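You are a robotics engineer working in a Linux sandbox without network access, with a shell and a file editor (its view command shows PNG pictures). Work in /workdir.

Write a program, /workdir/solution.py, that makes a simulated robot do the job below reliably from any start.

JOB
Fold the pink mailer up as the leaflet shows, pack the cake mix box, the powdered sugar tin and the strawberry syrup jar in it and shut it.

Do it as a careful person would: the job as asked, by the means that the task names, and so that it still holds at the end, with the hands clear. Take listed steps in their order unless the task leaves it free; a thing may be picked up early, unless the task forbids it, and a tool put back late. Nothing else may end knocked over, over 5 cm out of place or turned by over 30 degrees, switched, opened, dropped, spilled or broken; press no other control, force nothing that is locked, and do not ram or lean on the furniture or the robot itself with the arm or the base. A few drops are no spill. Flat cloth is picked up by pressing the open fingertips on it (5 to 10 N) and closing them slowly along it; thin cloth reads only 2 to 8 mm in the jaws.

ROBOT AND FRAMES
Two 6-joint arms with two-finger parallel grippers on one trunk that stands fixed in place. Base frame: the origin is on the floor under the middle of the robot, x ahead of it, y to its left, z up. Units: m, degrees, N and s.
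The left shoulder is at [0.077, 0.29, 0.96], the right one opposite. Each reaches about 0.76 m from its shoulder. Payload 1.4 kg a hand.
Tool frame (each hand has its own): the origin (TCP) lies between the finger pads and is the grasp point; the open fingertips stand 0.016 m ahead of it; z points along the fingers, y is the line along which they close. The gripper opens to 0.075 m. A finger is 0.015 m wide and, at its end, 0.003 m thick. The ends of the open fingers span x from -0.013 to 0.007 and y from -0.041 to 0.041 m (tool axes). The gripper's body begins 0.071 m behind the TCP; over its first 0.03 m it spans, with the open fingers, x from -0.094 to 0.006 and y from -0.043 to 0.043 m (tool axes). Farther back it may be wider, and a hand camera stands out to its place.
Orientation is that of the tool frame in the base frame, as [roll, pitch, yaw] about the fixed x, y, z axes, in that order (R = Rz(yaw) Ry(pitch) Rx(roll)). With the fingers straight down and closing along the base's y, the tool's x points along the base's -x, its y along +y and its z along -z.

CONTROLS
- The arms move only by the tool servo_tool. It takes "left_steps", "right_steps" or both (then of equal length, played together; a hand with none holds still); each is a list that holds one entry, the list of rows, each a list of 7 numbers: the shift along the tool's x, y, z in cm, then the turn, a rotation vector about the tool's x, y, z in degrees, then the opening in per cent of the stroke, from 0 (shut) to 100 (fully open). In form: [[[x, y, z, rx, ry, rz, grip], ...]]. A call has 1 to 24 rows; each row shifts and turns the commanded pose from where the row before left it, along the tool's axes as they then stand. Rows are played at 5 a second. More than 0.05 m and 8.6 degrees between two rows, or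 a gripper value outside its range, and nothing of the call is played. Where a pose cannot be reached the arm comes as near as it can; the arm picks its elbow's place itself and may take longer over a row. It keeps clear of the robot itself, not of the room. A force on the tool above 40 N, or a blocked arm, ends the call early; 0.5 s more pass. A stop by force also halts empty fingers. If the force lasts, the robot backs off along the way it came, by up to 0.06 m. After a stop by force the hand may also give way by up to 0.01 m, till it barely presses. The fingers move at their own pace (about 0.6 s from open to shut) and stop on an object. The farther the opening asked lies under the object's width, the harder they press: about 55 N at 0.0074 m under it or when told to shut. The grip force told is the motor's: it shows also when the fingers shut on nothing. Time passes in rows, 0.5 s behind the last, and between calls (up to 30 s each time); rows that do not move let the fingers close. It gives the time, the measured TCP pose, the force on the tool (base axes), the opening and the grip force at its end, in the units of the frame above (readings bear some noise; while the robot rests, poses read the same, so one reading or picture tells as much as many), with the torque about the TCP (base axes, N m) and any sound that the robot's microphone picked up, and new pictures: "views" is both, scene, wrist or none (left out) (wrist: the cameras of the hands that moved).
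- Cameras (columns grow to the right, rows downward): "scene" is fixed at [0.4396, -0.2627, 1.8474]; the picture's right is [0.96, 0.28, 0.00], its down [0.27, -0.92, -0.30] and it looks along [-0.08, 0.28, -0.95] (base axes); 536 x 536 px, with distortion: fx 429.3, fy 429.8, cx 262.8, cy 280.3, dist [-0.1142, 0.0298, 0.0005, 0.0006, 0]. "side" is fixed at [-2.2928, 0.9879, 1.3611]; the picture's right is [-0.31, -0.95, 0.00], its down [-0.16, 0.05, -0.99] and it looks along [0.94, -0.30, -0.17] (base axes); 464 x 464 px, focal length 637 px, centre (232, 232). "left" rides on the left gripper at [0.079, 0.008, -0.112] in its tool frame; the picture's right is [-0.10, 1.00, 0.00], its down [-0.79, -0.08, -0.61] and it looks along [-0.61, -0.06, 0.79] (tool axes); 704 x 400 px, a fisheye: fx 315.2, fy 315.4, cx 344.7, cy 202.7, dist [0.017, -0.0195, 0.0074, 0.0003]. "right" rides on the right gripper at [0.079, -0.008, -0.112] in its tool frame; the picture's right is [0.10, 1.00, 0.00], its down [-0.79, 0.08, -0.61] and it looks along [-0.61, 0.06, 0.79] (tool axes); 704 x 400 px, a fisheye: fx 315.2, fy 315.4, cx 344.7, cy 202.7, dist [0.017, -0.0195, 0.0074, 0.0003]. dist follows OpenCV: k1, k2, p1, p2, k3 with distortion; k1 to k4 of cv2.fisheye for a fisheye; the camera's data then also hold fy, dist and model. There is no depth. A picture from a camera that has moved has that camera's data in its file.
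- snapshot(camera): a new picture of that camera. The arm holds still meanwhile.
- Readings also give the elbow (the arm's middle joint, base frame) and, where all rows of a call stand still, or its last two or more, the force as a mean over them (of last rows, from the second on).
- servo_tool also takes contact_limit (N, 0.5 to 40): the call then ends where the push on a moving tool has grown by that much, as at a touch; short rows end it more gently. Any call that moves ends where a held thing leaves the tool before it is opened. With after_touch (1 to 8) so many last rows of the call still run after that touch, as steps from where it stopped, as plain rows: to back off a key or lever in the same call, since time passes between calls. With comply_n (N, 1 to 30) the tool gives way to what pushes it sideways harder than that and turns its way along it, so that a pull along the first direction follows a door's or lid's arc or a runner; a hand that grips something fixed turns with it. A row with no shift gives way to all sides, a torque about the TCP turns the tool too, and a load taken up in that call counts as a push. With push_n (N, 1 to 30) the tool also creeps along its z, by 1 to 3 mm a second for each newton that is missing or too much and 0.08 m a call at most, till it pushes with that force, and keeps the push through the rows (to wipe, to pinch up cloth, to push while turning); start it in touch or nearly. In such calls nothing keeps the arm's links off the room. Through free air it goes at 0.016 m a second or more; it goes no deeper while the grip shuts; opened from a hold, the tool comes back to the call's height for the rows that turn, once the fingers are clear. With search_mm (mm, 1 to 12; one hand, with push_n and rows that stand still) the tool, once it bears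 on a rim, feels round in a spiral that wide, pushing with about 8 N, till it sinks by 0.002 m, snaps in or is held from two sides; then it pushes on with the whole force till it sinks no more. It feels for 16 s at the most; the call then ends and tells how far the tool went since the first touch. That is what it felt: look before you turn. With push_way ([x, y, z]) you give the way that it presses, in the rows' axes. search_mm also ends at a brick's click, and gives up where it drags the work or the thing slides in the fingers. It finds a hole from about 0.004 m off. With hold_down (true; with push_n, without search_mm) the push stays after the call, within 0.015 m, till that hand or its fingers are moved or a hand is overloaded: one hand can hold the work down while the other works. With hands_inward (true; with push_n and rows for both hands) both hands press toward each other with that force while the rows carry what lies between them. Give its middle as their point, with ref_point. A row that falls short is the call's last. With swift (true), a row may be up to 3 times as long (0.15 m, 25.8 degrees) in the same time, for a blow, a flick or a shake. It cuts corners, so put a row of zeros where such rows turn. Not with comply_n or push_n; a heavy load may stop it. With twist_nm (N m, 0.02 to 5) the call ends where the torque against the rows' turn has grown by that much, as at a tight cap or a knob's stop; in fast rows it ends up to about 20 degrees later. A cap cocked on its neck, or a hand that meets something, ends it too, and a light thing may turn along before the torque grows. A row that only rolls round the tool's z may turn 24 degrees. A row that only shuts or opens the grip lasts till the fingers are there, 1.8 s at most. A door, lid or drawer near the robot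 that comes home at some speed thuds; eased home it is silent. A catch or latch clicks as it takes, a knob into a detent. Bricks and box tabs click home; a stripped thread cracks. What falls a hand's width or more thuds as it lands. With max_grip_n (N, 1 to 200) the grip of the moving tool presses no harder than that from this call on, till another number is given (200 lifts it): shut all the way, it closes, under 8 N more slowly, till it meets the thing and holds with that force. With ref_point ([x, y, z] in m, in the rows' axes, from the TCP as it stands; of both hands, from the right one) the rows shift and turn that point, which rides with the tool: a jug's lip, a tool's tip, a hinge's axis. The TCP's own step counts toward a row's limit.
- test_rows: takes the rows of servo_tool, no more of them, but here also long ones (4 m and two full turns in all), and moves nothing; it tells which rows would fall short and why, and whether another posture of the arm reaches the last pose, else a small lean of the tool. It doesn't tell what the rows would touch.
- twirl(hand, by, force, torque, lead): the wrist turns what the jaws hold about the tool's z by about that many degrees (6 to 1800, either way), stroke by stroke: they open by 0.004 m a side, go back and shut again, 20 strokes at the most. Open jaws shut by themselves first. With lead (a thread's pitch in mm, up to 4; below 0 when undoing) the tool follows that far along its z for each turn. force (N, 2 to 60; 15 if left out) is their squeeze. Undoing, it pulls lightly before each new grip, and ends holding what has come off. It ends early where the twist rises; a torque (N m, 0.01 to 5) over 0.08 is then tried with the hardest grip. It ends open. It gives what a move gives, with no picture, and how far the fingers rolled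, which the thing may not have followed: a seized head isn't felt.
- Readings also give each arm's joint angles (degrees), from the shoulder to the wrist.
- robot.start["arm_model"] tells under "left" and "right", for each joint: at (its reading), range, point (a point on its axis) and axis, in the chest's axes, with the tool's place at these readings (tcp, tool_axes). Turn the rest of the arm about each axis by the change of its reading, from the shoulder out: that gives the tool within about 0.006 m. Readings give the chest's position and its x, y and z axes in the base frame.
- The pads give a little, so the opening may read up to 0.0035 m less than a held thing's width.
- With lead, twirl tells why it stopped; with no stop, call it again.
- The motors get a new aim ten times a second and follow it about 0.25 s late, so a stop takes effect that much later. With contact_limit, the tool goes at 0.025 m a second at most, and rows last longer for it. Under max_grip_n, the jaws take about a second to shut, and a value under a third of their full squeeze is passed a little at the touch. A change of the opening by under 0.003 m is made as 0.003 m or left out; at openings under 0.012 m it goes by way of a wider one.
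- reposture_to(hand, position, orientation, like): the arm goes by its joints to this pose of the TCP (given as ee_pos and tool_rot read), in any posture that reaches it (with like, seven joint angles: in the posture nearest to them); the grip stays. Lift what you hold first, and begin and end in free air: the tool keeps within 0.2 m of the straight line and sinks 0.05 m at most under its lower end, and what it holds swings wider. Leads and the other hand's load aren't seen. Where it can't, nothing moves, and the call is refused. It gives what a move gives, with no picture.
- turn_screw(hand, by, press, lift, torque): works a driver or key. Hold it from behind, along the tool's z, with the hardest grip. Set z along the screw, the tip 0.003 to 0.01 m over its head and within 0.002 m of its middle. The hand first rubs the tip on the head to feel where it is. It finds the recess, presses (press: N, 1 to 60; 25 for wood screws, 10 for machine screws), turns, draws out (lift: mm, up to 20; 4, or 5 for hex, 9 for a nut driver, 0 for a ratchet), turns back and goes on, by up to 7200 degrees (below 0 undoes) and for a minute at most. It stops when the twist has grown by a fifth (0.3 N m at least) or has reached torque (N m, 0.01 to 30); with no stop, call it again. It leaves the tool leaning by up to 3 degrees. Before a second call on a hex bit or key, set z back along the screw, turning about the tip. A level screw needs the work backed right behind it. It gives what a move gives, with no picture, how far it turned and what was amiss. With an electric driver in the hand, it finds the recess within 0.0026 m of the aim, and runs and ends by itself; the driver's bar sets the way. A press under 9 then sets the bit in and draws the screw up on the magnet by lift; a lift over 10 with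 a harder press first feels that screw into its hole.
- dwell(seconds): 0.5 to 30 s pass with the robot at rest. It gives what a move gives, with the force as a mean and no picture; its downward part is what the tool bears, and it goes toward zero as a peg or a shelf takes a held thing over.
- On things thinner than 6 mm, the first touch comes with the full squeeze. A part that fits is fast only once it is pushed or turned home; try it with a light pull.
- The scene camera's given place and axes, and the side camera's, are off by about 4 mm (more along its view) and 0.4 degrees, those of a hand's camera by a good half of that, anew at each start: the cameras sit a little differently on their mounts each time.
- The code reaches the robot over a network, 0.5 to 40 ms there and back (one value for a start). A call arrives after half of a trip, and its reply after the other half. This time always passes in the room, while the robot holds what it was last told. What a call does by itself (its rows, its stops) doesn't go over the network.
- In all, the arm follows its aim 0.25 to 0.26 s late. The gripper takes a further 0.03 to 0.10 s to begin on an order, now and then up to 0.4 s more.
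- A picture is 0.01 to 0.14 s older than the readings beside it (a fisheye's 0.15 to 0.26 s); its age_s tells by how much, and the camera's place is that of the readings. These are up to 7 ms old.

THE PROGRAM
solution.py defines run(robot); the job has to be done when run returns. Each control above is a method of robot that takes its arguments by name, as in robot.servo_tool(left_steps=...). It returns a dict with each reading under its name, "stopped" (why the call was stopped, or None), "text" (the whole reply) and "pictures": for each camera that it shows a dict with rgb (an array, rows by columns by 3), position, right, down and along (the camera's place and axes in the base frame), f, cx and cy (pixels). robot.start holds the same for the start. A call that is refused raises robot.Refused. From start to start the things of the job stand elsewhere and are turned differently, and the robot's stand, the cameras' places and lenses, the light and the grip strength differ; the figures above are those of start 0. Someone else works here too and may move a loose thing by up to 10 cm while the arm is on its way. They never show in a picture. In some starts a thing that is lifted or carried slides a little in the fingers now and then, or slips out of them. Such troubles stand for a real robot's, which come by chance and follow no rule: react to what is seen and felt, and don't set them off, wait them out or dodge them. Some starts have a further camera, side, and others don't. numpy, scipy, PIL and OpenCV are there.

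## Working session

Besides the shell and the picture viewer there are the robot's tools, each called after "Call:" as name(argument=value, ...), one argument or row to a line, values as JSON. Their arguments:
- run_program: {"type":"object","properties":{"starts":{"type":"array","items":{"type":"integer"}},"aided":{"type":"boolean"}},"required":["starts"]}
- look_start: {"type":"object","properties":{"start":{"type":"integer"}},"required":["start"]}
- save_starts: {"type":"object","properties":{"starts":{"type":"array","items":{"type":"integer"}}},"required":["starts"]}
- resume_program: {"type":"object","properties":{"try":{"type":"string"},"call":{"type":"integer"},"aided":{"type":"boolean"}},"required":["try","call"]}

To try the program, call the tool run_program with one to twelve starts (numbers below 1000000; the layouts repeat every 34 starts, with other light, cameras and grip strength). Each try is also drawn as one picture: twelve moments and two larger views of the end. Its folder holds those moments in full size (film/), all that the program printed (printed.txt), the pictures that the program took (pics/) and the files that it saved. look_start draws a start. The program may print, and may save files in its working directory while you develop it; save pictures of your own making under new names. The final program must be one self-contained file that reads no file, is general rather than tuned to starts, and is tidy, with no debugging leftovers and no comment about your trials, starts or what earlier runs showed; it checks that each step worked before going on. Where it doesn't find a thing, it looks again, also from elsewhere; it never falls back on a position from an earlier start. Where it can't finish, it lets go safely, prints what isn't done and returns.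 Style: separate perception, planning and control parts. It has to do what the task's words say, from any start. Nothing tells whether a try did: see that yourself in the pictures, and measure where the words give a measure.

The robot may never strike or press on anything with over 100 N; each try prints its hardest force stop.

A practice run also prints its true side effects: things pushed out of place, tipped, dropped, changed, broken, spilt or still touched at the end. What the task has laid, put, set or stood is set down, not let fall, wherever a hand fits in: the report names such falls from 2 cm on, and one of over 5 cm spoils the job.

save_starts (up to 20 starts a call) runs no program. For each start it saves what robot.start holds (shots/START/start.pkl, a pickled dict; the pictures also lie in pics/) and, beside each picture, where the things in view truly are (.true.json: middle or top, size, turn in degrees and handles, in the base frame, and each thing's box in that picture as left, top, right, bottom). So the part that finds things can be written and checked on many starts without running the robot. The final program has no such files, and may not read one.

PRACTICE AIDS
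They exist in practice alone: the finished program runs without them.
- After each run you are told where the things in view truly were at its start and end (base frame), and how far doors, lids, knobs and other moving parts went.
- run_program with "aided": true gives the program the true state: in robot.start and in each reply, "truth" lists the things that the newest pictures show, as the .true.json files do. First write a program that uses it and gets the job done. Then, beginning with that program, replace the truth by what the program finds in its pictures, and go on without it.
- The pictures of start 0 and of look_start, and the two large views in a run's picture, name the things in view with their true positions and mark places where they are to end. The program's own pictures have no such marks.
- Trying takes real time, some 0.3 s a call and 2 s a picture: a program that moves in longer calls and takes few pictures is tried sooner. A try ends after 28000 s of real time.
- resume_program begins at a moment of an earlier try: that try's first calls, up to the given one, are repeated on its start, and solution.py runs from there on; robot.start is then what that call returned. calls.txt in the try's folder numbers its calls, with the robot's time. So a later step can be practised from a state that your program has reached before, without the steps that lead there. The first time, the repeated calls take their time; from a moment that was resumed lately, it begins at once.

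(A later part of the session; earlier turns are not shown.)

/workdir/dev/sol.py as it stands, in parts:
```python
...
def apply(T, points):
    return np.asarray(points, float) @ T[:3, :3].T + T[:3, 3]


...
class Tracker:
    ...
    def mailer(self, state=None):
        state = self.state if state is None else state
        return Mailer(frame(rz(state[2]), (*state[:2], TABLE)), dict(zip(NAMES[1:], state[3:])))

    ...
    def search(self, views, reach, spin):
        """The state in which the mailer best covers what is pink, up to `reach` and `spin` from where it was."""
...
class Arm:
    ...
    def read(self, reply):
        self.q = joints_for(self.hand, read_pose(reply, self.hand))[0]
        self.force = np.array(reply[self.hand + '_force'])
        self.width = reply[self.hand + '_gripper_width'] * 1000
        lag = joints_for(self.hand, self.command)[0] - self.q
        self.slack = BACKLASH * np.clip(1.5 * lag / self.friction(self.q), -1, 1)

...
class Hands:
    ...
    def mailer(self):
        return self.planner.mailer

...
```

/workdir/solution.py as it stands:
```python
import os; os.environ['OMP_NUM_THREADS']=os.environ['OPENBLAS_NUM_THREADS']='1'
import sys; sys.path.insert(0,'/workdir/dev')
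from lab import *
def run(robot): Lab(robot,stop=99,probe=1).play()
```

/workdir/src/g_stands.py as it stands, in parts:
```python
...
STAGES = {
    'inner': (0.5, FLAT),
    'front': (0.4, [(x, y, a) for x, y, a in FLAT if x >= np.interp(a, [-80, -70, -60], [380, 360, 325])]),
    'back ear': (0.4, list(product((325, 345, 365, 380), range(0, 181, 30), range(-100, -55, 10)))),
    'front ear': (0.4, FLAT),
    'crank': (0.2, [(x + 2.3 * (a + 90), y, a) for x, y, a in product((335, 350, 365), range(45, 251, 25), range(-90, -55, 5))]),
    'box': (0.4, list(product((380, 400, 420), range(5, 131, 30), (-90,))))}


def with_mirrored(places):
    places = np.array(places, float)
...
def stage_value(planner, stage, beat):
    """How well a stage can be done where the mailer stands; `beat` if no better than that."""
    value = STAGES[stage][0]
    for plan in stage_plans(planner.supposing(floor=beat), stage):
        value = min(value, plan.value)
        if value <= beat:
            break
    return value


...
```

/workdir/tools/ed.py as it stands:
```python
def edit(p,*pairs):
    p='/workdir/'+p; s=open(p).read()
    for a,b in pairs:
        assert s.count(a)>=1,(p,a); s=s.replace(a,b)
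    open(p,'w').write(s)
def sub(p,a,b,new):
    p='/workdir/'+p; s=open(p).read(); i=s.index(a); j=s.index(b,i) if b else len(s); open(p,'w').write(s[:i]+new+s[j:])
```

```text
truly, parts that move: pink mailer front wall turns from 90 (shut) to 0 (open) degrees: 0 at the start, 0 to 158.3 on the way, 89.3 at the end; pink mailer right front ear turns from 90 (shut) to 0 (open) degrees: -0 at the start, -66.4 to 172 on the way, 89.6 at the end; pink mailer right inner wall turns from 90 (shut) to 0 (open) degrees: 0 at the start, 0 to 108.2 on the way, 86.7 at the end; pink mailer left front ear turns from 90 (shut) to 0 (open) degrees: -0 at the start, -66.4 to 172 on the way, 89.6 at the end; pink mailer right wall top turns from 90 (shut) to 0 (open) degrees: 0 at the start, -2.7 to 94.9 on the way, 92.7 at the end; pink mailer right outer wall turns from 90 (shut) to 0 (open) degrees: 0 at the start, -0.1 to 90.4 on the way, 89.6 at the end; pink mailer left outer wall turns from 90 (shut) to 0 (open) degrees: 0 at the start, 0 to 90.4 on the way, 89.6 at the end; pink mailer back wall turns from 90 (shut) to 0 (open) degrees: -0 at the start, -0.5 to 92 on the way, 91 at the end

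start 323: the program ran to its end; ended at 1203 s after 1174 calls; force stops 0; side effects: none; picture: runs/105_start323/film.png
truly, at the start (base frame, m): pink mailer middle [0.308, 0.098, 0.741], turned -67.0 degrees; cake mix box middle [0.693, -0.195, 0.766], turned 166.0 degrees; pink mailer inside top [0.312, 0.1, 0.743], turned -67.0 degrees; powdered sugar tin middle [0.733, -0.113, 0.766], turned 151.0 degrees; strawberry syrup jar middle [0.729, -0.025, 0.773], turned 163.0 degrees; pink mailer back wall middle [0.403, 0.138, 0.741], turned to -0.0 degrees (shut 90.0, open 0.0); pink mailer front wall middle [0.213, 0.059, 0.741], turned to 0.0 degrees (shut 90.0, open 0.0); pink mailer left outer wall middle [0.252, 0.232, 0.741], turned to 0.0 degrees (shut 90.0, open 0.0); pink mailer right outer wall middle [0.364, -0.035, 0.741], turned to 0.0 degrees (shut 90.0, open 0.0); pink mailer left back ear middle [0.35, 0.262, 0.741], turned to 0.0 degrees (shut 90.0, open 0.0); pink mailer right back ear middle [0.454, 0.013, 0.741], turned to 0.0 degrees (shut 90.0, open 0.0); pink mailer left front ear middle [0.162, 0.184, 0.741], turned to -0.0 degrees (shut 90.0, open 0.0); pink mailer left wall top middle [0.237, 0.269, 0.741], turned to 0.0 degrees (shut 90.0, open 0.0); pink mailer right front ear middle [0.266, -0.065, 0.741], turned to -0.0 degrees (shut 90.0, open 0.0); pink mailer right wall top middle [0.379, -0.072, 0.741], turned to 0.0 degrees (shut 90.0, open 0.0); pink mailer lid middle [0.497, 0.177, 0.741], turned to 0.0 degrees (shut 90.0, open 0.0)
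truly, at the end (base frame, m): pink mailer middle [0.384, 0.093, 0.741], turned -90.0 degrees; cake mix box middle [0.392, 0.125, 0.757], turned 179.0 degrees; pink mailer inside top [0.388, 0.093, 0.743], turned -90.0 degrees; powdered sugar tin middle [0.414, 0.058, 0.757], turned -73.0 degrees; strawberry syrup jar middle [0.352, 0.052, 0.764], turned -100.0 degrees; pink mailer left wall top middle [0.384, 0.198, 0.815], turned to 80.6 degrees (shut 90.0, open 0.0); pink mailer left front ear middle [0.347, 0.198, 0.777], turned to 89.6 degrees (shut 90.0, open 0.0); pink mailer left outer wall middle [0.384, 0.202, 0.778], turned to 89.7 degrees (shut 90.0, open 0.0); pink mailer left lid wing middle [0.384, 0.19, 0.785], turned to 90.4 degrees (shut 90.0, open 0.0); pink mailer left inner wall middle [0.384, 0.194, 0.78], turned to 98.8 degrees (shut 90.0, open 0.0); pink mailer left back ear middle [0.42, 0.198, 0.776], turned to 89.6 degrees (shut 90.0, open 0.0); dish towel middle [0.094, 0.657, 0.769], its own corners [[0.218, 0.674, 0.741], [0.069, 0.629, 0.741], [-0.003, 0.54, 0.747], [0.17, 0.721, 0.786]], 16% lying open; pink mailer lid middle [0.384, 0.093, 0.812], turned to 91.0 degrees (shut 90.0, open 0.0); pink mailer front wall middle [0.317, 0.093, 0.778], turned to 89.3 degrees (shut 90.0, open 0.0); pink mailer tuck flap middle [0.32, 0.093, 0.777], turned to 88.7 degrees (shut 90.0, open 0.0); pink mailer back wall middle [0.45, 0.093, 0.778], turned to 91.0 degrees (shut 90.0, open 0.0)
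truly, parts that move: pink mailer back wall turns from 90 (shut) to 0 (open) degrees: -0 at the start, -0.1 to 92 on the way, 91 at the end; pink mailer front wall turns from 90 (shut) to 0 (open) degrees: 0 at the start, 0 to 157.7 on the way, 89.3 at the end; pink mailer left outer wall turns from 90 (shut) to 0 (open) degrees: 0 at the start, 0 to 90.4 on the way, 89.7 at the end; pink mailer right outer wall turns from 90 (shut) to 0 (open) degrees: 0 at the start, -0.2 to 90.4 on the way, 89.7 at the end; pink mailer left back ear turns from 90 (shut) to 0 (open) degrees: 0 at the start, 0 to 170.6 on the way, 89.6 at the end; pink mailer right back ear turns from 90 (shut) to 0 (open) degrees: 0 at the start, 0 to 172 on the way, 89.6 at the end; pink mailer left front ear turns from 90 (shut) to 0 (open) degrees: -0 at the start, -52.4 to 171.9 on the way, 89.6 at the end; pink mailer left wall top turns from 90 (shut) to 0 (open) degrees: 0 at the start, -0.2 to 98.1 on the way, 80.6 at the end
```

```bash
cd /workdir; cp keep/sol_097.py solution.py; tools/sum 105
```

```text
### 105_start312
0@0 1@52 2@152 3@178 4@284 5@340 6@390 7@448 8@476 9@506 10@559 11@648 12@687 13@725 14@834 15@885 16@924 17@1048 END t=1077 M(373,89,-87.9) r.in=99 r.frea=90 r.ri=80 r.ou=90 fr=89 ba=91 r.baea=90 l.ou=90 l.frea=90 l.baea=90 li=91 l.ri=93 l.wi=
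### 105_start313
0@0 1@47 2@95 3@127 4@297 5@377 6@427 7@460 8@493 9@552 10@618 11@712 12@756 13@793 14@854 15@935 16@969 17@1089 END t=1097 M(383,131,-88.3) fr=89 l.frea=90 l.ou=90 r.frea=90 l.ri=93 r.ou=90 ba=91 l.in=86 l.baea=90 r.ri=90 r.baea=90 l.wi=92 r.
### 105_start314
0@0 1@48 2@76 3@106 4@207 5@264 6@318 7@401 8@430 9@464 10@514 11@620 12@658 13@699 14@775 15@829 16@883 17@1021 END t=1030 M(376,28,-92.4) ba=91 r.in=99 r.ri=80 r.frea=90 fr=89 l.ou=90 r.ou=90 l.baea=90 r.baea=90 l.ri=93 li=91 l.in=86 l.wi=89
### 105_start315
0@0 1@59 2@90 3@117 4@249 5@306 6@359 7@442 8@468 9@502 10@545 11@637  -636643 s: transfer broke off: the hands do not reach the cake
 -639662 s: transfer broke off: the hands do not reach the cake
 -642679 s: transfer broke off: the hands do not reach the cake
 -645701 s: transfer broke off: the hands do not reach the cake
 -648722 s: transfer broke off: the hands do not reach the cake
 -651739 s: transfer broke off: the hands do not reach the cake
 -654759 s: transfer broke off: the hands do not reach the cake
 -657778 s: transfer broke off: the hands do not reach the cake
 -660796 s: transfer broke off: the hands do not reach the cake
 -663812 s: transfer broke off: the hands do not reach the cake
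831 s: stopped packing the goods: the cake could not be packed
Not done: packing the goods, folding a wing, shutting the lid
17@831 END t=836 M(382,32,-90.0) r.in=87 r.ri=92 r.ou=90 r.frea=90 ba=88 l.baea=90 l.ou=90 l.ri=94 r.baea=90 fr=89 l.frea=90 l.in=86
### 105_start316
0@0 1@48 2@77 3@104 4@231 5@310 6@361 7@433 8@463 9@495 10@548 11@624 12@692 13@737 14@806 15@863 16@914 17@1032 END t=1040 M(392,174,-86.6) fr=89 r.frea=90 r.ou=90 r.ri=87 ba=91 r.baea=90 l.frea=90 r.in=93 l.ou=90 l.ri=93 l.baea=90 l.in=86 l.
### 105_start317
0@0 1@55 2@84 3@113 4@192 5@274 6@323 7@357 8@391 9@458 10@530 11@625 12@688 13@722 14@760 15@808 16@859 17@990 END t=998 M(373,99,-86.4) r.frea=90 fr=89 r.in=88 r.ri=92 r.ou=90 l.frea=90 l.ou=90 ba=91 l.ri=93 l.baea=90 l.in=86 l.wi=91 r.baea
### 105_start318
0@0 1@52 2@84 3@112 4@264 5@418 6@466 7@498 8@530 9@608 646 s: roll broke off: the side is not between the jaws
677 s: roll broke off: a hand is caught on something
708 s: roll broke off: a hand is caught on something
!! 737.2 row 2 (right hand): the arm was blocked
769 s: roll broke off: a hand is caught on something
 -819786 s: roll broke off: the hands do not reach there
798 s: stopped rolling a side in: the tabs of a side do not click in
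Not done: rolling a side in, packing the goods, folding a wing, shutting the lid
17@804 END t=817 M(401,264,-91.3) ba=40 r.ou=50 r.baea=93 fr=88 r.ri=7 r.frea=91 r.in=80 l.baea=80 l.frea=92 l.in=18
### 105_start319
0@0 1@61 2@177 3@207 393 s: scoop broke off: a hand is caught on something
503 s: scoop broke off: a hand is caught on something
!! 505.3 row 8 (left hand): F 40 N 
   076 FAILED 076l:7/158 077r:2/180 d(-46,-57,-7) l.frea-19 | M(371,230,-42) fr=26 r.in=18 l.frea=-1
569 s: scoop broke off: a hand is caught on something
621 s: scoop broke off: a hand is caught on something
630 s: stopped raising the front wall: the front does not stay folded
Not done: raising the front wall, folding a back ear in, folding a front ear in, raising the back wall, rolling a side in, packing
17@630 END t=641 M(383,261,-36.9) fr=29 l.in=19 r.in=17
### 105_start320
0@0 1@51 2@82 3@107 4@185 5@259 6@308 7@339 8@376 9@411 10@465 11@563 12@598 13@643 14@739 15@815 16@869 17@994 END t=1023 M(369,73,-87.7) fr=89 l.ou=90 l.frea=90 ba=91 l.ri=92 l.baea=90 r.frea=90 r.ou=90 r.in=93 l.in=88 r.ri=86 r.baea=90 l.w
### 105_start321
0@0 1@52 2@104 3@130 4@213 5@263 6@321 7@405 8@440 9@470 504 s: roll broke off: the side is not between the jaws
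533 s: roll broke off: a hand is caught on something
10@574 11@690 12@731 13@767 776 s: transfer broke off: the cake is farther off than it seemed
14@819 15@872 16@925 17@1056 END t=1064 M(376,-95,-90.9) l.frea=90 fr=89 l.ou=90 l.ri=82 l.in=97 l.baea=90 ba=91 r.frea=90 r.ou=90 r.baea=90 r.wi=90 r.ri=80 li
### 105_start322
0@0 1@49 2@77 3@106 4@185 5@238 6@289 7@325 8@353 9@410 10@459 11@546 12@583 13@620 14@678 15@727 16@776 17@921 END t=929 M(382,95,-86.2) fr=89 r.frea=90 r.in=87 l.frea=90 r.ri=93 r.ou=90 l.ou=90 ba=91 l.ri=93 l.baea=90 l.in=86 l.wi=91 li=91 
### 105_start323
0@0 1@55 2@82 3@108 4@225 5@282 6@334 7@412 8@442 9@474 10@526    073 FAILED 073l:0/140 074r:45/193 d(-61,-22,10) | M(444,113,-99)
11@632 12@703 13@800 14@869 15@972 16@1049 17@1171 END t=1203 M(384,93,-90.1) ba=91 fr=89 l.ou=90 r.ou=90 l.baea=90 r.baea=90 l.frea=90 l.ri=81 r.frea=90 r.ri=81 li=91 l.in=99 r.in=
```

```bash
cd /workdir; sed -n '/^== 3 /,$p' runs/105_start319/log.txt | cut -c1-170 | head -120
```

```text
== 3 fold('front',) t=207 call 191 cpu 42
  stand front (325,180,-50) 0.30 
 -191  dragRL 0.91 (130,-30,3) cam6 lean(0,0) || (-140,0,4) cam-79 lean(-14,17)
     slid  R e(3,-6,-5) F(-4,-3,6) w0.0 g42 L e(-7,-2,-1) F(2,4,4) w0.0 g44 | M(319,178,-49)
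   049  c(-6,-8,-1) | 
 -211  pinch_liftL 1.00 (30,-68,3) cam180 lean(0,-2)
     shut  L e(1,-1,-3) F(-1,-3,25) w67.1 g13 | 
     top 50  L e(1,13,2) F(-1,0,18) w66.4 g10 | M(324,184,-48) fr=47
   052  c(9,8,2) | M(328,186,-48) fr=15
 -236  scoopRL 0.90 (30,-150,12) cam-178 lean(15,-15) || (0,22,4) cam-105 lean(-22,4)
     above  R e(1,1,1) F(0,0,1) w44.0 g0 L e(2,3,1) F(1,0,1) w0.0 g42 | 
     fold  R e(7,18,-3) F(0,-4,0) w23.3 g0 L e(-7,-3,-6) F(0,3,21) w0.0 g42 | fr=21
     crush 22  R e(19,-12,-31) F(0,-3,12) w23.3 g0 L e(-17,30,-15) F(1,-1,1) w0.0 g43 | 
 -276  scoopRL 0.80 (55,-148,16) cam180 lean(0,-15) || (-35,22,4) cam-105 lean(-22,4)
     above  R e(0,5,2) F(1,0,1) w42.7 g0 L e(2,3,0) F(0,0,1) w0.0 g44 | 
     fold  R e(5,20,-3) F(1,-4,0) w24.0 g0 L e(-6,-2,-5) F(1,3,20) w0.0 g43 | 
     crush 25  R e(11,-11,-30) F(-1,-6,14) w24.0 g0 L e(-40,10,-24) F(0,0,0) w0.0 g44 | 
   060  l.frea-19 | 
 -318  scoopRL 0.81 (55,-148,17) cam4 lean(30,-15) || (0,22,6) cam-151 lean(-28,29)
   062  l.frea-19 | 
     above  R e(1,0,2) F(-1,0,2) w43.1 g0 L e(1,3,-1) F(1,-1,1) w0.0 g42 | 
     fold  R e(2,-78,13) F(2,-16,10) w24.6 g7 L e(-4,7,-3) F(-1,4,24) w0.0 g42 | M(331,190,-46) fr=55 l.frea=-6
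393 s: scoop broke off: a hand is caught on something
   064  c(57,68,10) | M(385,256,-37) fr=29 l.frea=-1
  stand front (325,180,-50) 0.30 
 -345  dragRL 0.86 (130,-30,4) cam12 lean(3,-22) || (-140,0,3) cam159 lean(0,0)
     slid  R e(-10,-11,-6) F(2,2,6) w0.0 g43 L e(0,-3,0) F(4,1,6) w0.0 g38 | M(325,182,-48)
   068  c(-2,-8,0) | 
 -364  scoopRL 0.78 (55,-144,25) cam180 lean(0,-15) || (-35,22,4) cam-154 lean(-15,16)
     above  R e(1,1,0) F(0,1,1) w41.1 g0 L e(0,4,-1) F(0,0,1) w0.0 g44 | 
     fold  R e(6,19,-2) F(0,-4,0) w25.3 g0 L e(-3,4,-3) F(-1,3,22) w0.0 g44 | 
     crush 30  R e(12,-10,-30) F(0,-7,19) w25.7 g2 L e(-45,10,-24) F(0,-3,8) w0.0 g44 | 
   072  l.frea-18 | 
 -406  scoopRL 0.87 (30,-144,25) cam-178 lean(15,-15) || (0,22,4) cam-106 lean(-22,4)
   074  l.frea-18 | 
     above  R e(1,0,0) F(0,-1,2) w40.0 g0 L e(-2,1,-1) F(1,1,-2) w0.0 g44 | 
     fold  R e(4,-84,14) F(1,-17,10) w24.9 g8 L e(-8,-3,-5) F(-2,5,22) w0.0 g44 | fr=54 l.frea=-6
503 s: scoop broke off: a hand is caught on something
!! 505.3 row 8 (left hand): the force on the tool passed its limit at 40 N (the readings are from after the stop)
REALIGN left True (3,1)
REALIGN right False (73,18)
   076 FAILED 076l:7/158 077r:2/180 d(-46,-57,-7) l.frea-19 | M(371,230,-42) fr=26 r.in=18 l.frea=-1
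   078  c(48,49,7) d(1,-8,-1) | 
  stand front (325,180,-50) 0.30 
 -437  dragRL 0.91 (140,0,4) cam-26 lean(5,-22) || (-140,0,3) cam159 lean(0,0)
     slid  R e(-6,-5,-5) F(4,4,8) w0.0 g44 L e(1,-4,0) F(3,3,8) w0.0 g41 | M(324,183,-49)
 -454  scoopRL 0.77 (30,-145,22) cam180 lean(0,-15) || (0,22,6) cam-159 lean(-7,39)
     above  R e(2,-3,-2) F(1,-2,-1) w40.9 g0 L e(0,2,-3) F(0,0,0) w0.0 g44 | 
     fold  R e(3,-85,8) F(0,-16,10) w24.4 g8 L e(1,6,-6) F(-2,1,22) w0.0 g44 | fr=54 l.frea=-6
569 s: scoop broke off: a hand is caught on something
   086  c(72,70,6) | M(394,255,-43) fr=29 l.frea=-1 l.in=19
  stand front (325,180,-50) 0.30 
 -485  dragRL 0.91 (140,0,4) cam17 lean(5,-21) || (-140,0,3) cam165 lean(0,0)
     slid  R e(-8,-8,-7) F(3,4,7) w0.0 g44 L e(2,-2,-1) F(3,2,7) w0.0 g44 | M(322,181,-49)
 -502  scoopRL 0.83 (55,-144,25) cam180 lean(0,-15) || (0,22,6) cam-151 lean(-28,28)
     above  R e(-1,1,1) F(0,0,1) w40.0 g0 L e(0,3,-1) F(1,0,1) w0.0 g44 | 
     fold  R e(3,-82,9) F(1,-16,11) w24.6 g8 L e(-3,5,-3) F(0,2,22) w0.0 g44 | fr=53 l.frea=-6
621 s: scoop broke off: a hand is caught on something
   094  c(63,78,13) | M(383,261,-37) fr=29 l.frea=-1
630 s: stopped raising the front wall: the front does not stay folded
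Not done: raising the front wall, folding a back ear in, folding a front ear in, raising the back wall, rolling a side in, packing the goods, folding a wing, shutting the
== 17 put_board_back() t=630 call 529 cpu 156
   find board 096l 0.58 (612,-64,35,0) d(0,-15)
636 s: done with putting the board back
END t=641 M(383,261,-36.9) fr=29 l.in=19 r.in=17
```

```bash
cd /workdir; grep -n "def scoop_ways" -A50 src/f1_steps.py; grep -n "LIFTED\|^LEAST" src/*.py | head
```

```text
57:def scoop_ways(mailer, name, along, camera, lean, last):
58-    """The inner face of one finger comes down outside a lifted panel's edge and folds it to `last` degrees."""
59-    E, length, first = mailer.crease(name), PANELS[name].length, mailer.angle(name)
60-    outer = 1 if camera == 0 else -1
61-    force = CREASE_MOMENT[kind(name)] / length
62-    ways = []
63-    for a in np.linspace(first, last, 9):
64-        radius = length - np.interp(a, [10, 60, 90], [1, 10, 15])
65-        behind = a - np.interp(a, [10, 25, 60, 90], [5, 10, 4, 1.5])
66-        w = way(E, (along, -radius * cos(behind), CARD / 2 + radius * sin(behind)), camera,
67-                (lean, -np.interp(a, [10, 60, 120, 160], [15, 15, 5, 0])), np.interp(a, [10, 60, 90], [45, 35, 24]),
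68-                outer, angles={name: a}, touch=(name,))
69-        inward, onward = np.interp(a, [10, 50, 80], [1.2, .8, 0]) * force, (a > first) * np.interp(a, [130, 150], [0.9, 2 if name == 'front' else 1]) * force
70-        ways.append(w.pressing(E, (0, inward * cos(a) + onward * sin(a), onward * cos(a) - inward * sin(a))))
71-    return [ways[0].moved(E, y=-13, z=50), ways[0].moved(E, y=-13)] + ways
72-
73-
74-def press_way(F, place, camera, lean, touch):
75-    """Shut fingertips on the plane of frame F."""
76-    return way(F, (*place, 4 * sin(np.hypot(*lean))), camera, lean, touch=touch)
77-
78-
79-def hold_ways(mailer, place, camera, lean, press, states):
80-    """Shut fingertips that press on the card while the creases pass through `states`."""
81-    down = press_way(mailer.pose @ shift(z=CARD), place, camera, lean, ('base', ('outer', 1), ('outer', -1)))
82-    return [down.moved(mailer.pose, z=45), down.pressing(mailer.pose, (0, 0, -press))] + [replace(down, angles=s) for s in states]
83-
84-
85-def hold_options(F, hand, places, make, *args, tilts=(22, 40), step=0.05):
86-    """Options for pressing at one of the places in frame F; each place costs `step` more than the one before."""
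87-    toward = np.degrees(np.arctan2(*apply(inverse(F), MOUNT[hand])[1::-1]))
88-    leans = [(0, 0)] + list(product(tilts, (0, 35, -35, 70, -70, 105, -105)))
89-    return [Option(0.004 * tilt + step * k, hand, make, place, toward + camera, (tilt * cos(toward + side), tilt * sin(toward + side)), *args)
90-            for (k, place), (tilt, side), camera in product(enumerate(places), leans, (0, 50, -50, 95, -95))
91-            if tilt < 30 or abs(wrap(side - camera)) <= 125]
92-
93-
94-def scoop_plan(planner, name):
95-    if name == 'front':
96-        places, last, holds, press = (55, -55, 30, -30), 142, [(x, 22) for x in (0, 35, -35, 65, -65)], 22
97-    else:
98-        places, last, holds, press = (0,), 163, [(name[1] * x, y) for x, y in [(-30, 80), (0, 40), (-60, 40), (60, 0), (0, 0)]], 12
99-    states = [{name: a} for a in (planner.mailer.angle(name), 90, 120, last)]
100-    workers = [Option(0.004 * abs(lean) + 0.02 * k, hand, scoop_ways, name, along, camera, lean, last)
101-               for hand, camera, lean, (k, along) in product(HANDS, (0, 180), (0, 15, -15, 30, -30), enumerate(places))]
102-    return planner.best_pair(workers, [o for hand in HANDS for o in hold_options(planner.mailer.pose, hand, holds, hold_ways, press, states)])
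103-
104-
105-def overfold_ways(mailer, along, camera, lean):
106-    """Shut fingertips that help to press the front wall down, past the angle at which its ears meet the sides."""
107-    E = mailer.crease('front')
src/f1_steps.py:6:LIFTED = 5          # from this angle on, a finger gets under a panel's edge
src/f1_steps.py:7:LEAST = {'inner': 9, 'front': 85, 'back ear': 81, 'front ear': 81, 'wing': 86}     # the angles at which panels must come to rest
src/g_stands.py:49:            if mailer.angle(name) < LIFTED:
src/k_job.py:165:            if angle < LIFTED and self.made.count(self.pinch_lift) >= 2:
src/k_job.py:170:            elif stage == 'inner' or angle < LIFTED:
```

```bash
cd /workdir; ls runs/105_start319/film runs/105_start319/pics | head -30; ls runs/105_start319/pics | grep -c scene; grep -n "scene\|snapshot" runs/105_start319/calls.txt | sed -n '60,75p'
```

```text
runs/105_start319/film:
00_0s.png
01_41s.png
02_77s.png
03_106s.png
04_140s.png
05_193s.png
06_282s.png
07_393s.png
08_466s.png
09_537s.png
10_599s.png
11_641s.png

runs/105_start319/pics:
000_left.json
000_left.png
000_right.json
000_right.png
000_scene.json
000_scene.png
000_side.json
000_side.png
003_left.json
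003_left.png
004_right.json
004_right.png
008_left.json
008_left.png
009_right.json
40
255:255 282.3 s snapshot
268:268 296.3 s snapshot
277:277 309.5 s snapshot
278:278 309.6 s snapshot
281:281 323.6 s snapshot
282:282 323.7 s snapshot
297:297 335.6 s snapshot
310:310 350.1 s snapshot
319:319 363.3 s snapshot
320:320 363.4 s snapshot
323:323 380.8 s snapshot
324:324 380.8 s snapshot
335:335 393.1 s snapshot
346:346 402.3 s snapshot
347:347 402.4 s snapshot
350:350 416.1 s snapshot
```

View /workdir/runs/105_start319/film.png

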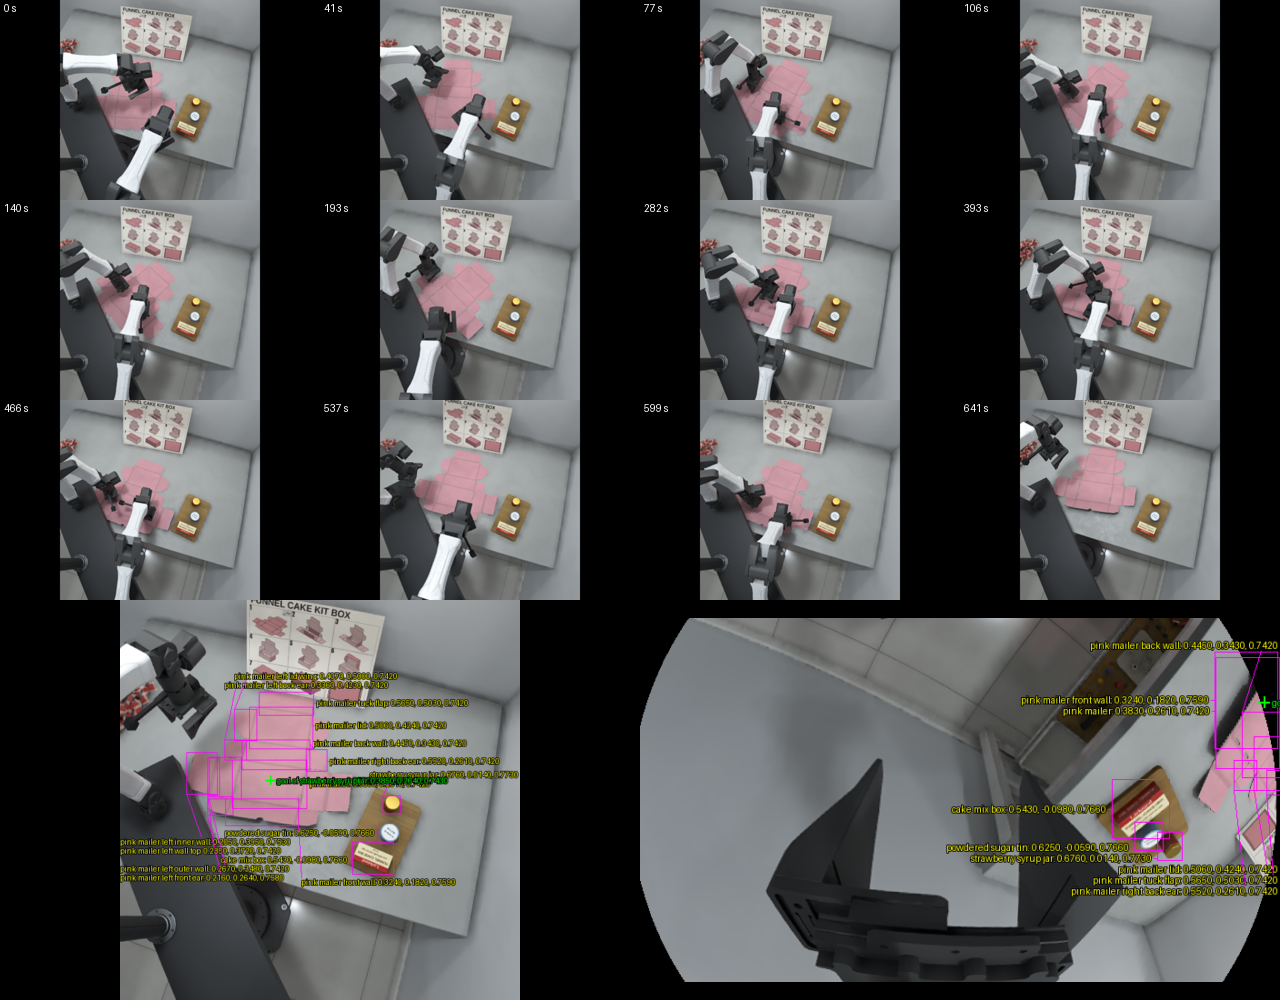

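```bash
cd /workdir; cat > /tmp/t2.py <<'EOF'
import re,glob,numpy as np
rows=[]
for f in glob.glob('/workdir/runs/*/log.txt'):
    t=open(f).read(); M=None; step=None
    for l in t.split('\n'):
        m=re.match(r'== (\d+) ',l)
        if m: step=int(m.group(1))
        before=M
        m=re.search(r'M\((-?\d+),(-?\d+),(-?\d+)\)',l)
        if m: M=tuple(map(int,m.groups()))
        if before and ((step==3 and l.strip().startswith('fold ')) or (step in(6,7) and l.strip().startswith('sweep'))):
            x,y,a=before; c,s=abs(np.cos(np.radians(a))),abs(np.sin(np.radians(a)))
            rows.append((step,round(x-181*c-113*s),f.split('/')[-2],before,l.strip()[:20],l.split('|')[-1]))
for st in((3,),(6,7)):
    for r in sorted([r for r in rows if r[0] in st],key=lambda r:r[1])[:26]: print(*r)
    print()
EOF
python3 /tmp/t2.py | cut -c1-140; sed -n 1,75p src/c_mailer.py
```

```text
3 118 105_start319 (322, 181, -49) fold  R e(3,-82,9) F  fr=53 l.frea=-6
3 120 105_start319 (325, 182, -48) fold  R e(6,19,-2) F  
3 120 105_start319 (325, 182, -48) fold  R e(4,-84,14)   fr=54 l.frea=-6
3 120 105_start319 (324, 183, -49) fold  R e(3,-85,8) F  fr=54 l.frea=-6
3 122 084_start127 (321, 52, -53) fold  R e(0,-84,7) F  M(326,56,-52) fr=54 l.frea=-6
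3 123 105_start319 (328, 186, -48) fold  R e(7,18,-3) F  fr=21
3 123 105_start319 (328, 186, -48) fold  R e(5,20,-3) F  
3 123 105_start319 (328, 186, -48) fold  R e(2,-78,13)   M(331,190,-46) fr=55 l.frea=-6
3 133 083_start9 (323, 88, -59) fold  R e(6,-77,0) F  M(328,93,-56) fr=56 l.frea=-6
3 134 084_start111 (337, 63, -50) fold  R e(0,5,5) F(0  fr=138 r.frea=-6 l.frea=-6
3 135 096_start247 (327, 90, -58) fold  R e(-4,6,5) F(  fr=138 r.frea=-6 l.frea=-6
3 135 088_start213 (325, 119, -59) fold  R e(6,-6,-6) F  fr=138 r.frea=-5 l.frea=-5
3 136 105_start315 (328, 91, -58) fold  R e(-2,2,3) F(  fr=138 r.frea=-6 l.frea=-6
3 137 086_start139 (335, 3, -54) fold  R e(1,3,2) F(1  fr=138 r.frea=-6 l.frea=-6
3 140 105_start323 (325, 79, -62) fold  R e(-1,3,2) F(  fr=138 r.frea=-6 l.frea=-6
3 143 088_start229 (331, 79, -60) fold  R e(0,3,3) F(0  fr=138 r.frea=-6 l.frea=-6
3 143 079_start30 (333, 22, -59) fold  R e(1,1,2) F(0  fr=138 r.frea=-6 l.frea=-6
3 144 083_start30 (339, 25, -56) fold  R e(-1,1,1) F(  fr=139 r.frea=-8 l.frea=-8
3 145 096_start284 (348, 193, -50) fold  R e(-1,10,6) F  fr=138 r.frea=-6 l.frea=-6
3 146 077_start24 (331, 33, -62) fold  R e(0,7,3) F(1  M(335,35,-60) fr=138 r.frea=-5 l.frea=-5
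3 147 083_start3 (339, 30, -58) fold  R e(1,-1,2) F(  fr=138 r.frea=-5 l.frea=-5
3 148 105_start314 (338, 39, -59) fold  R e(6,-1,-1) F  fr=138 r.frea=-6 l.frea=-6
3 152 083_start15 (354, -128, -129) fold  L e(-1,3,-2) F  fr=138 r.frea=-6 l.frea=-6
3 153 096_start287 (353, -192, -128) fold  L e(0,7,4) F(-  fr=138 r.frea=-6 l.frea=-6
3 154 088_start189 (344, 112, -59) fold  R e(0,5,3) F(1  fr=136 r.frea=-4 l.frea=-4
3 155 086_start142 (340, 179, -62) fold  R e(0,2,3) F(1  fr=137 r.frea=-5 l.frea=-5

6 164 084_start132 (360, 49, -55) sweep  R e(-4,-4,-1)  fr=85 r.frea=172
6 168 105_start322 (356, 147, -60) sweep  R e(-4,-4,-3)  M(356,143,-62) fr=86 r.frea=172
6 169 083_start15 (367, -169, -126) sweep  R e(5,-8,2) F  r.frea=172
7 169 083_start15 (367, -169, -126) sweep  L e(4,-2,-7)   l.frea=172
6 170 096_start288 (360, 131, -59) sweep  R e(-3,-3,-1)  fr=85 r.frea=172
7 170 096_start288 (360, 131, -59) sweep  L e(-5,0,1) F  M(366,131,-61) l.frea=169
7 171 105_start322 (356, 143, -62) sweep  L e(-8,-5,3)   M(359,143,-62) l.frea=172
6 173 083_start9 (326, 90, -76) sweep  R e(-2,-2,0)   fr=85 r.frea=172
6 173 086_start144 (352, 66, -65) sweep  R e(-3,-5,-2)  fr=84 r.frea=172
7 173 086_start144 (352, 66, -65) sweep  L e(0,-3,5) F  M(355,68,-65) l.frea=172
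6 176 096_start287 (379, -121, -130) sweep  R e(0,-2,1) F  fr=85 r.frea=170
7 176 096_start287 (379, -121, -130) sweep  L e(4,-2,-1)   M(382,-122,-129) l.frea=172
6 176 086_start147 (363, 179, -61) sweep  R e(-5,-4,-2)  fr=86 r.frea=172
7 176 086_start147 (363, 179, -61) sweep  L e(-3,-2,1)   l.frea=169
6 180 088_start189 (368, 112, -60) sweep  R e(-4,-2,-2)  fr=85 r.frea=172
7 180 088_start189 (368, 112, -60) sweep  L e(-4,-1,-6)  M(372,111,-62) l.frea=169
6 181 088_start211 (358, 158, -66) sweep  R e(-3,-5,-4)  fr=86 r.frea=172
7 183 088_start211 (358, 154, -67) sweep  L e(-2,-2,1)   l.frea=172
6 185 084_start127 (325, 115, -81) sweep  R e(-4,-3,0)   fr=85 r.frea=172
6 188 105_start321 (376, -179, -120) sweep  R e(-1,-5,0)   r.frea=172
7 188 105_start321 (376, -179, -120) sweep  L e(2,1,-2) F  fr=85 l.frea=172
6 188 084_start117 (378, -154, -121) sweep  R e(-1,-5,-1)  fr=85 r.frea=172
7 188 084_start117 (378, -154, -121) sweep  L e(3,-8,-2)   M(375,-152,-121) l.frea=172
6 188 096_start263 (325, 110, -82) sweep  R e(-1,-4,-2)  fr=85 r.frea=172
7 188 096_start263 (325, 110, -82) sweep  L e(-2,-5,3)   l.frea=169
6 188 072_start30 (344, 96, -75) sweep  R e(-3,-5,0)   M(344,96,-73) fr=86 r.frea=172

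# ---------------------------------------------------------------------------------------------
# Model of the mailer
# Its frame lies on the table under the middle of the base: x to the right, y toward the lid.
# A side is 1 (right) or -1 (left). A crease's angle is 0 when flat and 90 in the finished box.
# ---------------------------------------------------------------------------------------------

CARD, BOX_HEIGHT = 3, 74
SIDES = (1, -1)


@dataclass
class Panel:
    parent: object
    crease: tuple       # a point on the crease, in the flat blank
    outward: float      # heading from the crease to the free edge
    length: float
    outline: list


def _panels():
    def both(half):
        return half + [(-x, y) for x, y in half[::-1]]

    panels = {
        'base': Panel(None, (0, 0), 0, 0, both([(108.2, -66.5), (108.2, 66.5)])),
        'front': Panel('base', (0, -66.5), -90, 73, both([(1, -128.5), (7, -131), (11, -139.2), (105, -139.2), (105, -66.5)])),
        'back': Panel('base', (0, 66.5), 90, 73, both([(105, 66.5), (105, 139.4)])),
        'lid': Panel('back', (0, 139.4), 90, 130, both([(97, 139.4), (97, 269.5)])),
        'flap': Panel('lid', (0, 269.5), 90, 66.5, both([(92, 269.5), (92, 320), (88, 330), (78, 336)]))}
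    for s in SIDES:
        for name, parent, crease, length, outline in [
                ('front ear', 'front', (105, -100), 62,
                 [(105, -137.5), (141, -135.5), (167, -121), (167, -74), (164, -70), (105, -70)]),
                ('back ear', 'back', (105, 100), 62,
                 [(105, 70), (164, 70), (167, 74), (167, 121), (141, 135.5), (105, 137.5)]),
                ('outer', 'base', (108.2, 0), 73, [(108.2, -66.8), (181.3, -66.8), (181.3, 66.8), (108.2, 66.8)]),
                ('rim', ('outer', s), (181.3, 0), 6.7, [(181.3, -66.8), (188, -63), (188, 63), (181.3, 66.8)]),
                ('inner', ('rim', s), (188, 0), 71,
                 [(188, -63), (259, -60), (259, -46), (262, -44), (262, -24), (259, -22),
                  (259, 22), (262, 24), (262, 44), (259, 46), (259, 60), (188, 63)]),
                ('wing', 'lid', (97, 218), 64,
                 [(97, 141), (117, 149), (133, 159.5), (146, 174), (161, 197), (161, 240), (97, 262)])]:
            panels[name, s] = Panel(parent, (s * crease[0], crease[1]), 90 - 90 * s, length,
                                    [(s * x, y) for x, y in outline[::s]])
    return panels


PANELS = _panels()
NAMES = list(PANELS)
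LID_PANELS = [NAMES.index(name) for name in ('lid', 'flap', ('wing', 1), ('wing', -1))]


def edge_lines(outline, count=12):
    """Lines (a, b, c) round an outline's hull; a x + b y + c is how far a point lies outside of each."""
    lines = ConvexHull(outline).equations
    return np.resize(lines, (count, 3))


def outside(points, edges):
    """How far points lie outside of an outline that is given by its lines."""
    return (points[..., :2] @ edges[:, :2].T + edges[:, 2]).max(-1)


EDGES = np.array([edge_lines(p.outline) for p in PANELS.values()])


@dataclass
class Mailer:
    pose: np.ndarray
    angles: dict = field(default_factory=dict)

    def angle(self, name):
        return self.angles.get(name, 0.0)

    def bent(self, angles):
```

```bash
cd /workdir; cat > /tmp/e3.py <<'EOF'
from ed import *
edit('src/g_stands.py',
("""    value = STAGES[stage][0]
    for plan in""","""    value = STAGES[stage][0]
    if stage in ('front', 'back ear', 'front ear'):
        value = min(value, (apply(planner.mailer.pose, EAR_CORNERS)[:, 0].min() - PLATE_FRONT) / 40)
    if value <= beat:
        return value
    for plan in"""),
("""    'box': (0.4, list(product((380, 400, 420), range(5, 131, 30), (-90,))))}
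""","""    'box': (0.4, list(product((380, 400, 420), range(5, 131, 30), (-90,))))}
# The trunk's plate overhangs the table, and the front ears' corners have to rise in front of it.
PLATE_FRONT, EAR_CORNERS = 166, [(141, -104, 58), (-141, -104, 58)]
"""))
EOF
PYTHONPATH=tools python3 /tmp/e3.py; sed -n '/^== 8 /,$p' runs/105_start318/log.txt | cut -c1-150 | head -100
```

```text
== 8 raise_back() t=530 call 524 cpu 92
  stand crank (346,220,-85) 0.10 
 -524  carryL 1.00 (0,-70,45) cam-0 lean(0,-5)
   084  d(-5,-6,0) ba-3 | 
   085  d(-12,-2,0) | M(350,205,-94)
  stand crank (346,220,-85) 0.10 
 -543  carryL 1.00 (0,-70,45) cam-0 lean(0,-4)
   088  | M(363,220,-86)
 -562  crankL 0.45 (-106,103,44) cam-90 lean(0,18)
     gripped  L e(1,0,-1) F(0,4,0) w2.1 g52 | l.baea=90
     cranked  L e(-6,2,-3) F(1,-1,5) w2.1 g52 | M(415,230,-88) ba=62 l.baea=70
     eased  L e(-1,1,-3) F(0,1,5) w2.7 g11 | 
     pin  L e(-2,-2,-4) F(-1,2,8) w2.9 g12 | ba=68
     pin  L e(-2,-7,-10) F(-1,2,5) w2.9 g12 | ba=82 l.ou=2
     pin  L e(-3,-11,-13) F(0,1,7) w2.7 g11 | M(411,230,-87) ba=91
     pin  L e(-2,-7,-7) F(-1,1,9) w2.7 g10 | 
     stop  L e(-2,-7,-7) F(-1,2,9) w2.7 g10 | 
     held  L e(-2,-7,-7) F(-1,2,11) w2.1 g52 | 
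 -600   091  c(-10,-1,-2) | ba=87
608 s: done with raising the back wall, carry, carry, crank, tilt_back
== 9 lock_side() t=608 call 605 cpu 112
 -605  rollR 0.62 (266,0,4) cam-99 lean(28,-32)
       x(1)  R e(0,3,-7) F(3,0,-1) w9.9 g0 | r.ou=23 r.ri=13 r.in=52
       x(0)  R e(-7,3,2) F(3,-2,0) w30.0 g0 | r.ou=50 r.ri=11 r.in=49
       x(0)  R e(-7,4,2) F(1,-1,1) w40.5 g0 | r.ou=67 r.ri=8 r.in=43
       x(1)  R e(2,7,-8) F(-1,1,-1) w31.4 g0 | r.ou=44 r.ri=3 r.in=30
       x(1)  R e(2,7,-6) F(1,0,2) w31.4 g0 | r.ou=41
       x(1)  R e(-6,7,3) F(3,-2,2) w45.0 g0 | r.ou=71
       x(1)  R e(-10,6,5) F(4,-1,0) w56.2 g0 | r.ou=87
       x(1)  R e(-10,6,3) F(4,-1,2) w56.2 g0 | r.ou=90 r.ri=9 r.in=44
       x(0)  R e(-8,6,1) F(3,-1,2) w56.2 g0 | r.ri=14 r.in=60
       x(1)  R e(-5,6,0) F(3,-1,3) w48.5 g0 | r.in=83
       x(1)  R e(-3,4,-6) F(2,-1,3) w37.4 g0 | r.ou=85 r.ri=12 r.in=105
       x(1)  R e(-4,3,-6) F(2,-1,3) w34.6 g0 | r.frea=89 r.baea=91 r.in=119
       x(2)  R e(-8,1,-5) F(2,-2,2) w31.7 g1 | r.ou=89 r.ri=10 r.in=130
       x(2)  R e(-8,1,-3) F(3,-3,2) w28.9 g1 | r.in=138
       x(2)  R e(-7,6,5) F(0,-1,2) w31.2 g1 | r.ou=90
       x(1)  R e(-6,8,14) F(1,-3,6) w31.5 g3 | r.ri=12
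!! 644.7 row 8 (right hand): the held thing left the tool
     closed  R e(-8,9,13) F(-1,2,4) w13.3 g4 L e(-2,2,-1) F(2,3,6) w2.1 g52 | r.ri=50 r.in=124
646 s: roll broke off: the side is not between the jaws
REALIGN right True (1,0)
   094  r.frea+4 r.baea+3 r.in-28 l.baea-3 | M(406,233,-90) r.baea=90 r.ou=51 r.ri=25 r.in=80
 -674  rollR 0.65 (152,0,99) cam-96 lean(20,-32)
   095  r.frea+4 r.baea+3 r.in-30 | 
       x(-1)  R e(3,-1,10) F(5,-2,6) w55.1 g0 | r.ou=68
       x(-2)  R e(-4,10,13) F(4,0,7) w48.1 g0 | r.ou=78
       x(-3)  R e(5,11,13) F(4,-1,10) w37.2 g0 | 
677 s: roll broke off: a hand is caught on something
   097  r.baea+3 r.ou-36 | ba=89 r.ou=86
 -709  rollR 0.93 (141,0,90) cam-96 lean(20,-32)
   098  r.baea+3 | r.ou=51
       x(0)  R e(-7,-3,2) F(4,-1,2) w54.9 g1 | r.frea=113 r.ou=77 r.in=89
       x(0)  R e(-1,-1,3) F(4,-1,5) w38.4 g15 | r.frea=123 r.ou=85 r.ri=2 r.in=112
       x(-1)  R e(-2,-4,11) F(8,-4,10) w37.8 g24 | r.ri=-1 r.in=115
708 s: roll broke off: a hand is caught on something
   100  r.baea+3 r.ou-31 l.in+5 | M(407,241,-89) fr=90 r.frea=91 r.ou=81 r.ri=13 r.in=80 l.baea=72 l.ou=0
 -742  rollR 0.99 (145,0,93) cam-96 lean(20,-32)
   101  r.baea+3 l.in+6 | r.ou=51
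       x(0)  R e(-2,-4,-1) F(3,-1,2) w55.1 g0 | r.ou=72 r.ri=17 r.in=99
       x(0)  R e(-5,-7,6) F(10,-3,7) w45.4 g52 | M(404,249,-91) r.frea=102 r.baea=100 r.ou=76 r.ri=-9 r.in=124 l.baea=76
       x(-1)  R e(-16,-8,12) F(9,-4,8) w42.8 g52 | M(405,257,-91) r.frea=115 r.baea=93 r.ou=80 r.ri=-6 r.in=121 l.frea=96
!! 737.2 row 2 (right hand): the arm was blocked
737 s: roll broke off: stopped in row 2 (right hand): the arm was blocked; the commanded pose is now the measured one
REALIGN right True (1,2)
   103  d(-8,1,0) r.ou-25 r.in-6 l.frea-8 l.baea-8 l.ou-4 l.in+7 l.wi-3 | M(405,263,-91) ba=92 r.frea=91 r.ou=76 r.ri=7 r.in=80 l.frea=100 l.baea=78
 -780  rollR -0.06 (150,0,98) cam-96 lean(20,-32)
   104  l.frea-8 l.baea-7 l.ou-4 l.in+10 | r.ou=51
       x(0)  R e(-4,-6,-2) F(3,-1,0) w54.9 g1 | r.ou=75 r.ri=12 r.in=102
       x(0)  R e(1,-7,3) F(10,-2,6) w42.9 g40 | r.frea=94 r.ou=78 r.ri=-5 r.in=122 l.frea=104
       x(-1)  R e(-11,-10,13) F(11,-2,8) w42.6 g50 | M(403,274,-92) r.frea=99 r.baea=96 l.frea=110 l.baea=81
769 s: roll broke off: a hand is caught on something
   106  106r:125/165 d(-9,-5,-1) ba-16 r.frea-5 r.ou+67 r.in-96 l.frea-15 l.baea-9 l.ou-4 l.in+10 | r.frea=91 r.baea=93 r.ou=80 r.ri=10 r.in=104 l.fre
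 -819786 s: roll broke off: the hands do not reach there
   108  ba-17 li+3 r.frea-5 r.ou-32 l.frea-15 l.baea-9 l.ou-4 l.in+10 | r.ri=7 r.in=80
798 s: stopped rolling a side in: the tabs of a side do not click in
Not done: rolling a side in, packing the goods, folding a wing, shutting the lid
== 17 put_board_back() t=804 call 834 cpu 151
REALIGN left True (24,3)
   find board 109l 0.58 (488,-187,-18,0) d(-3,-5)
812 s: done with putting the board back
END t=817 M(401,264,-91.3) ba=40 r.ou=50 r.baea=93 fr=88 r.ri=7 r.frea=91 r.in=80 l.baea=80 l.frea=92 l.in=18
```

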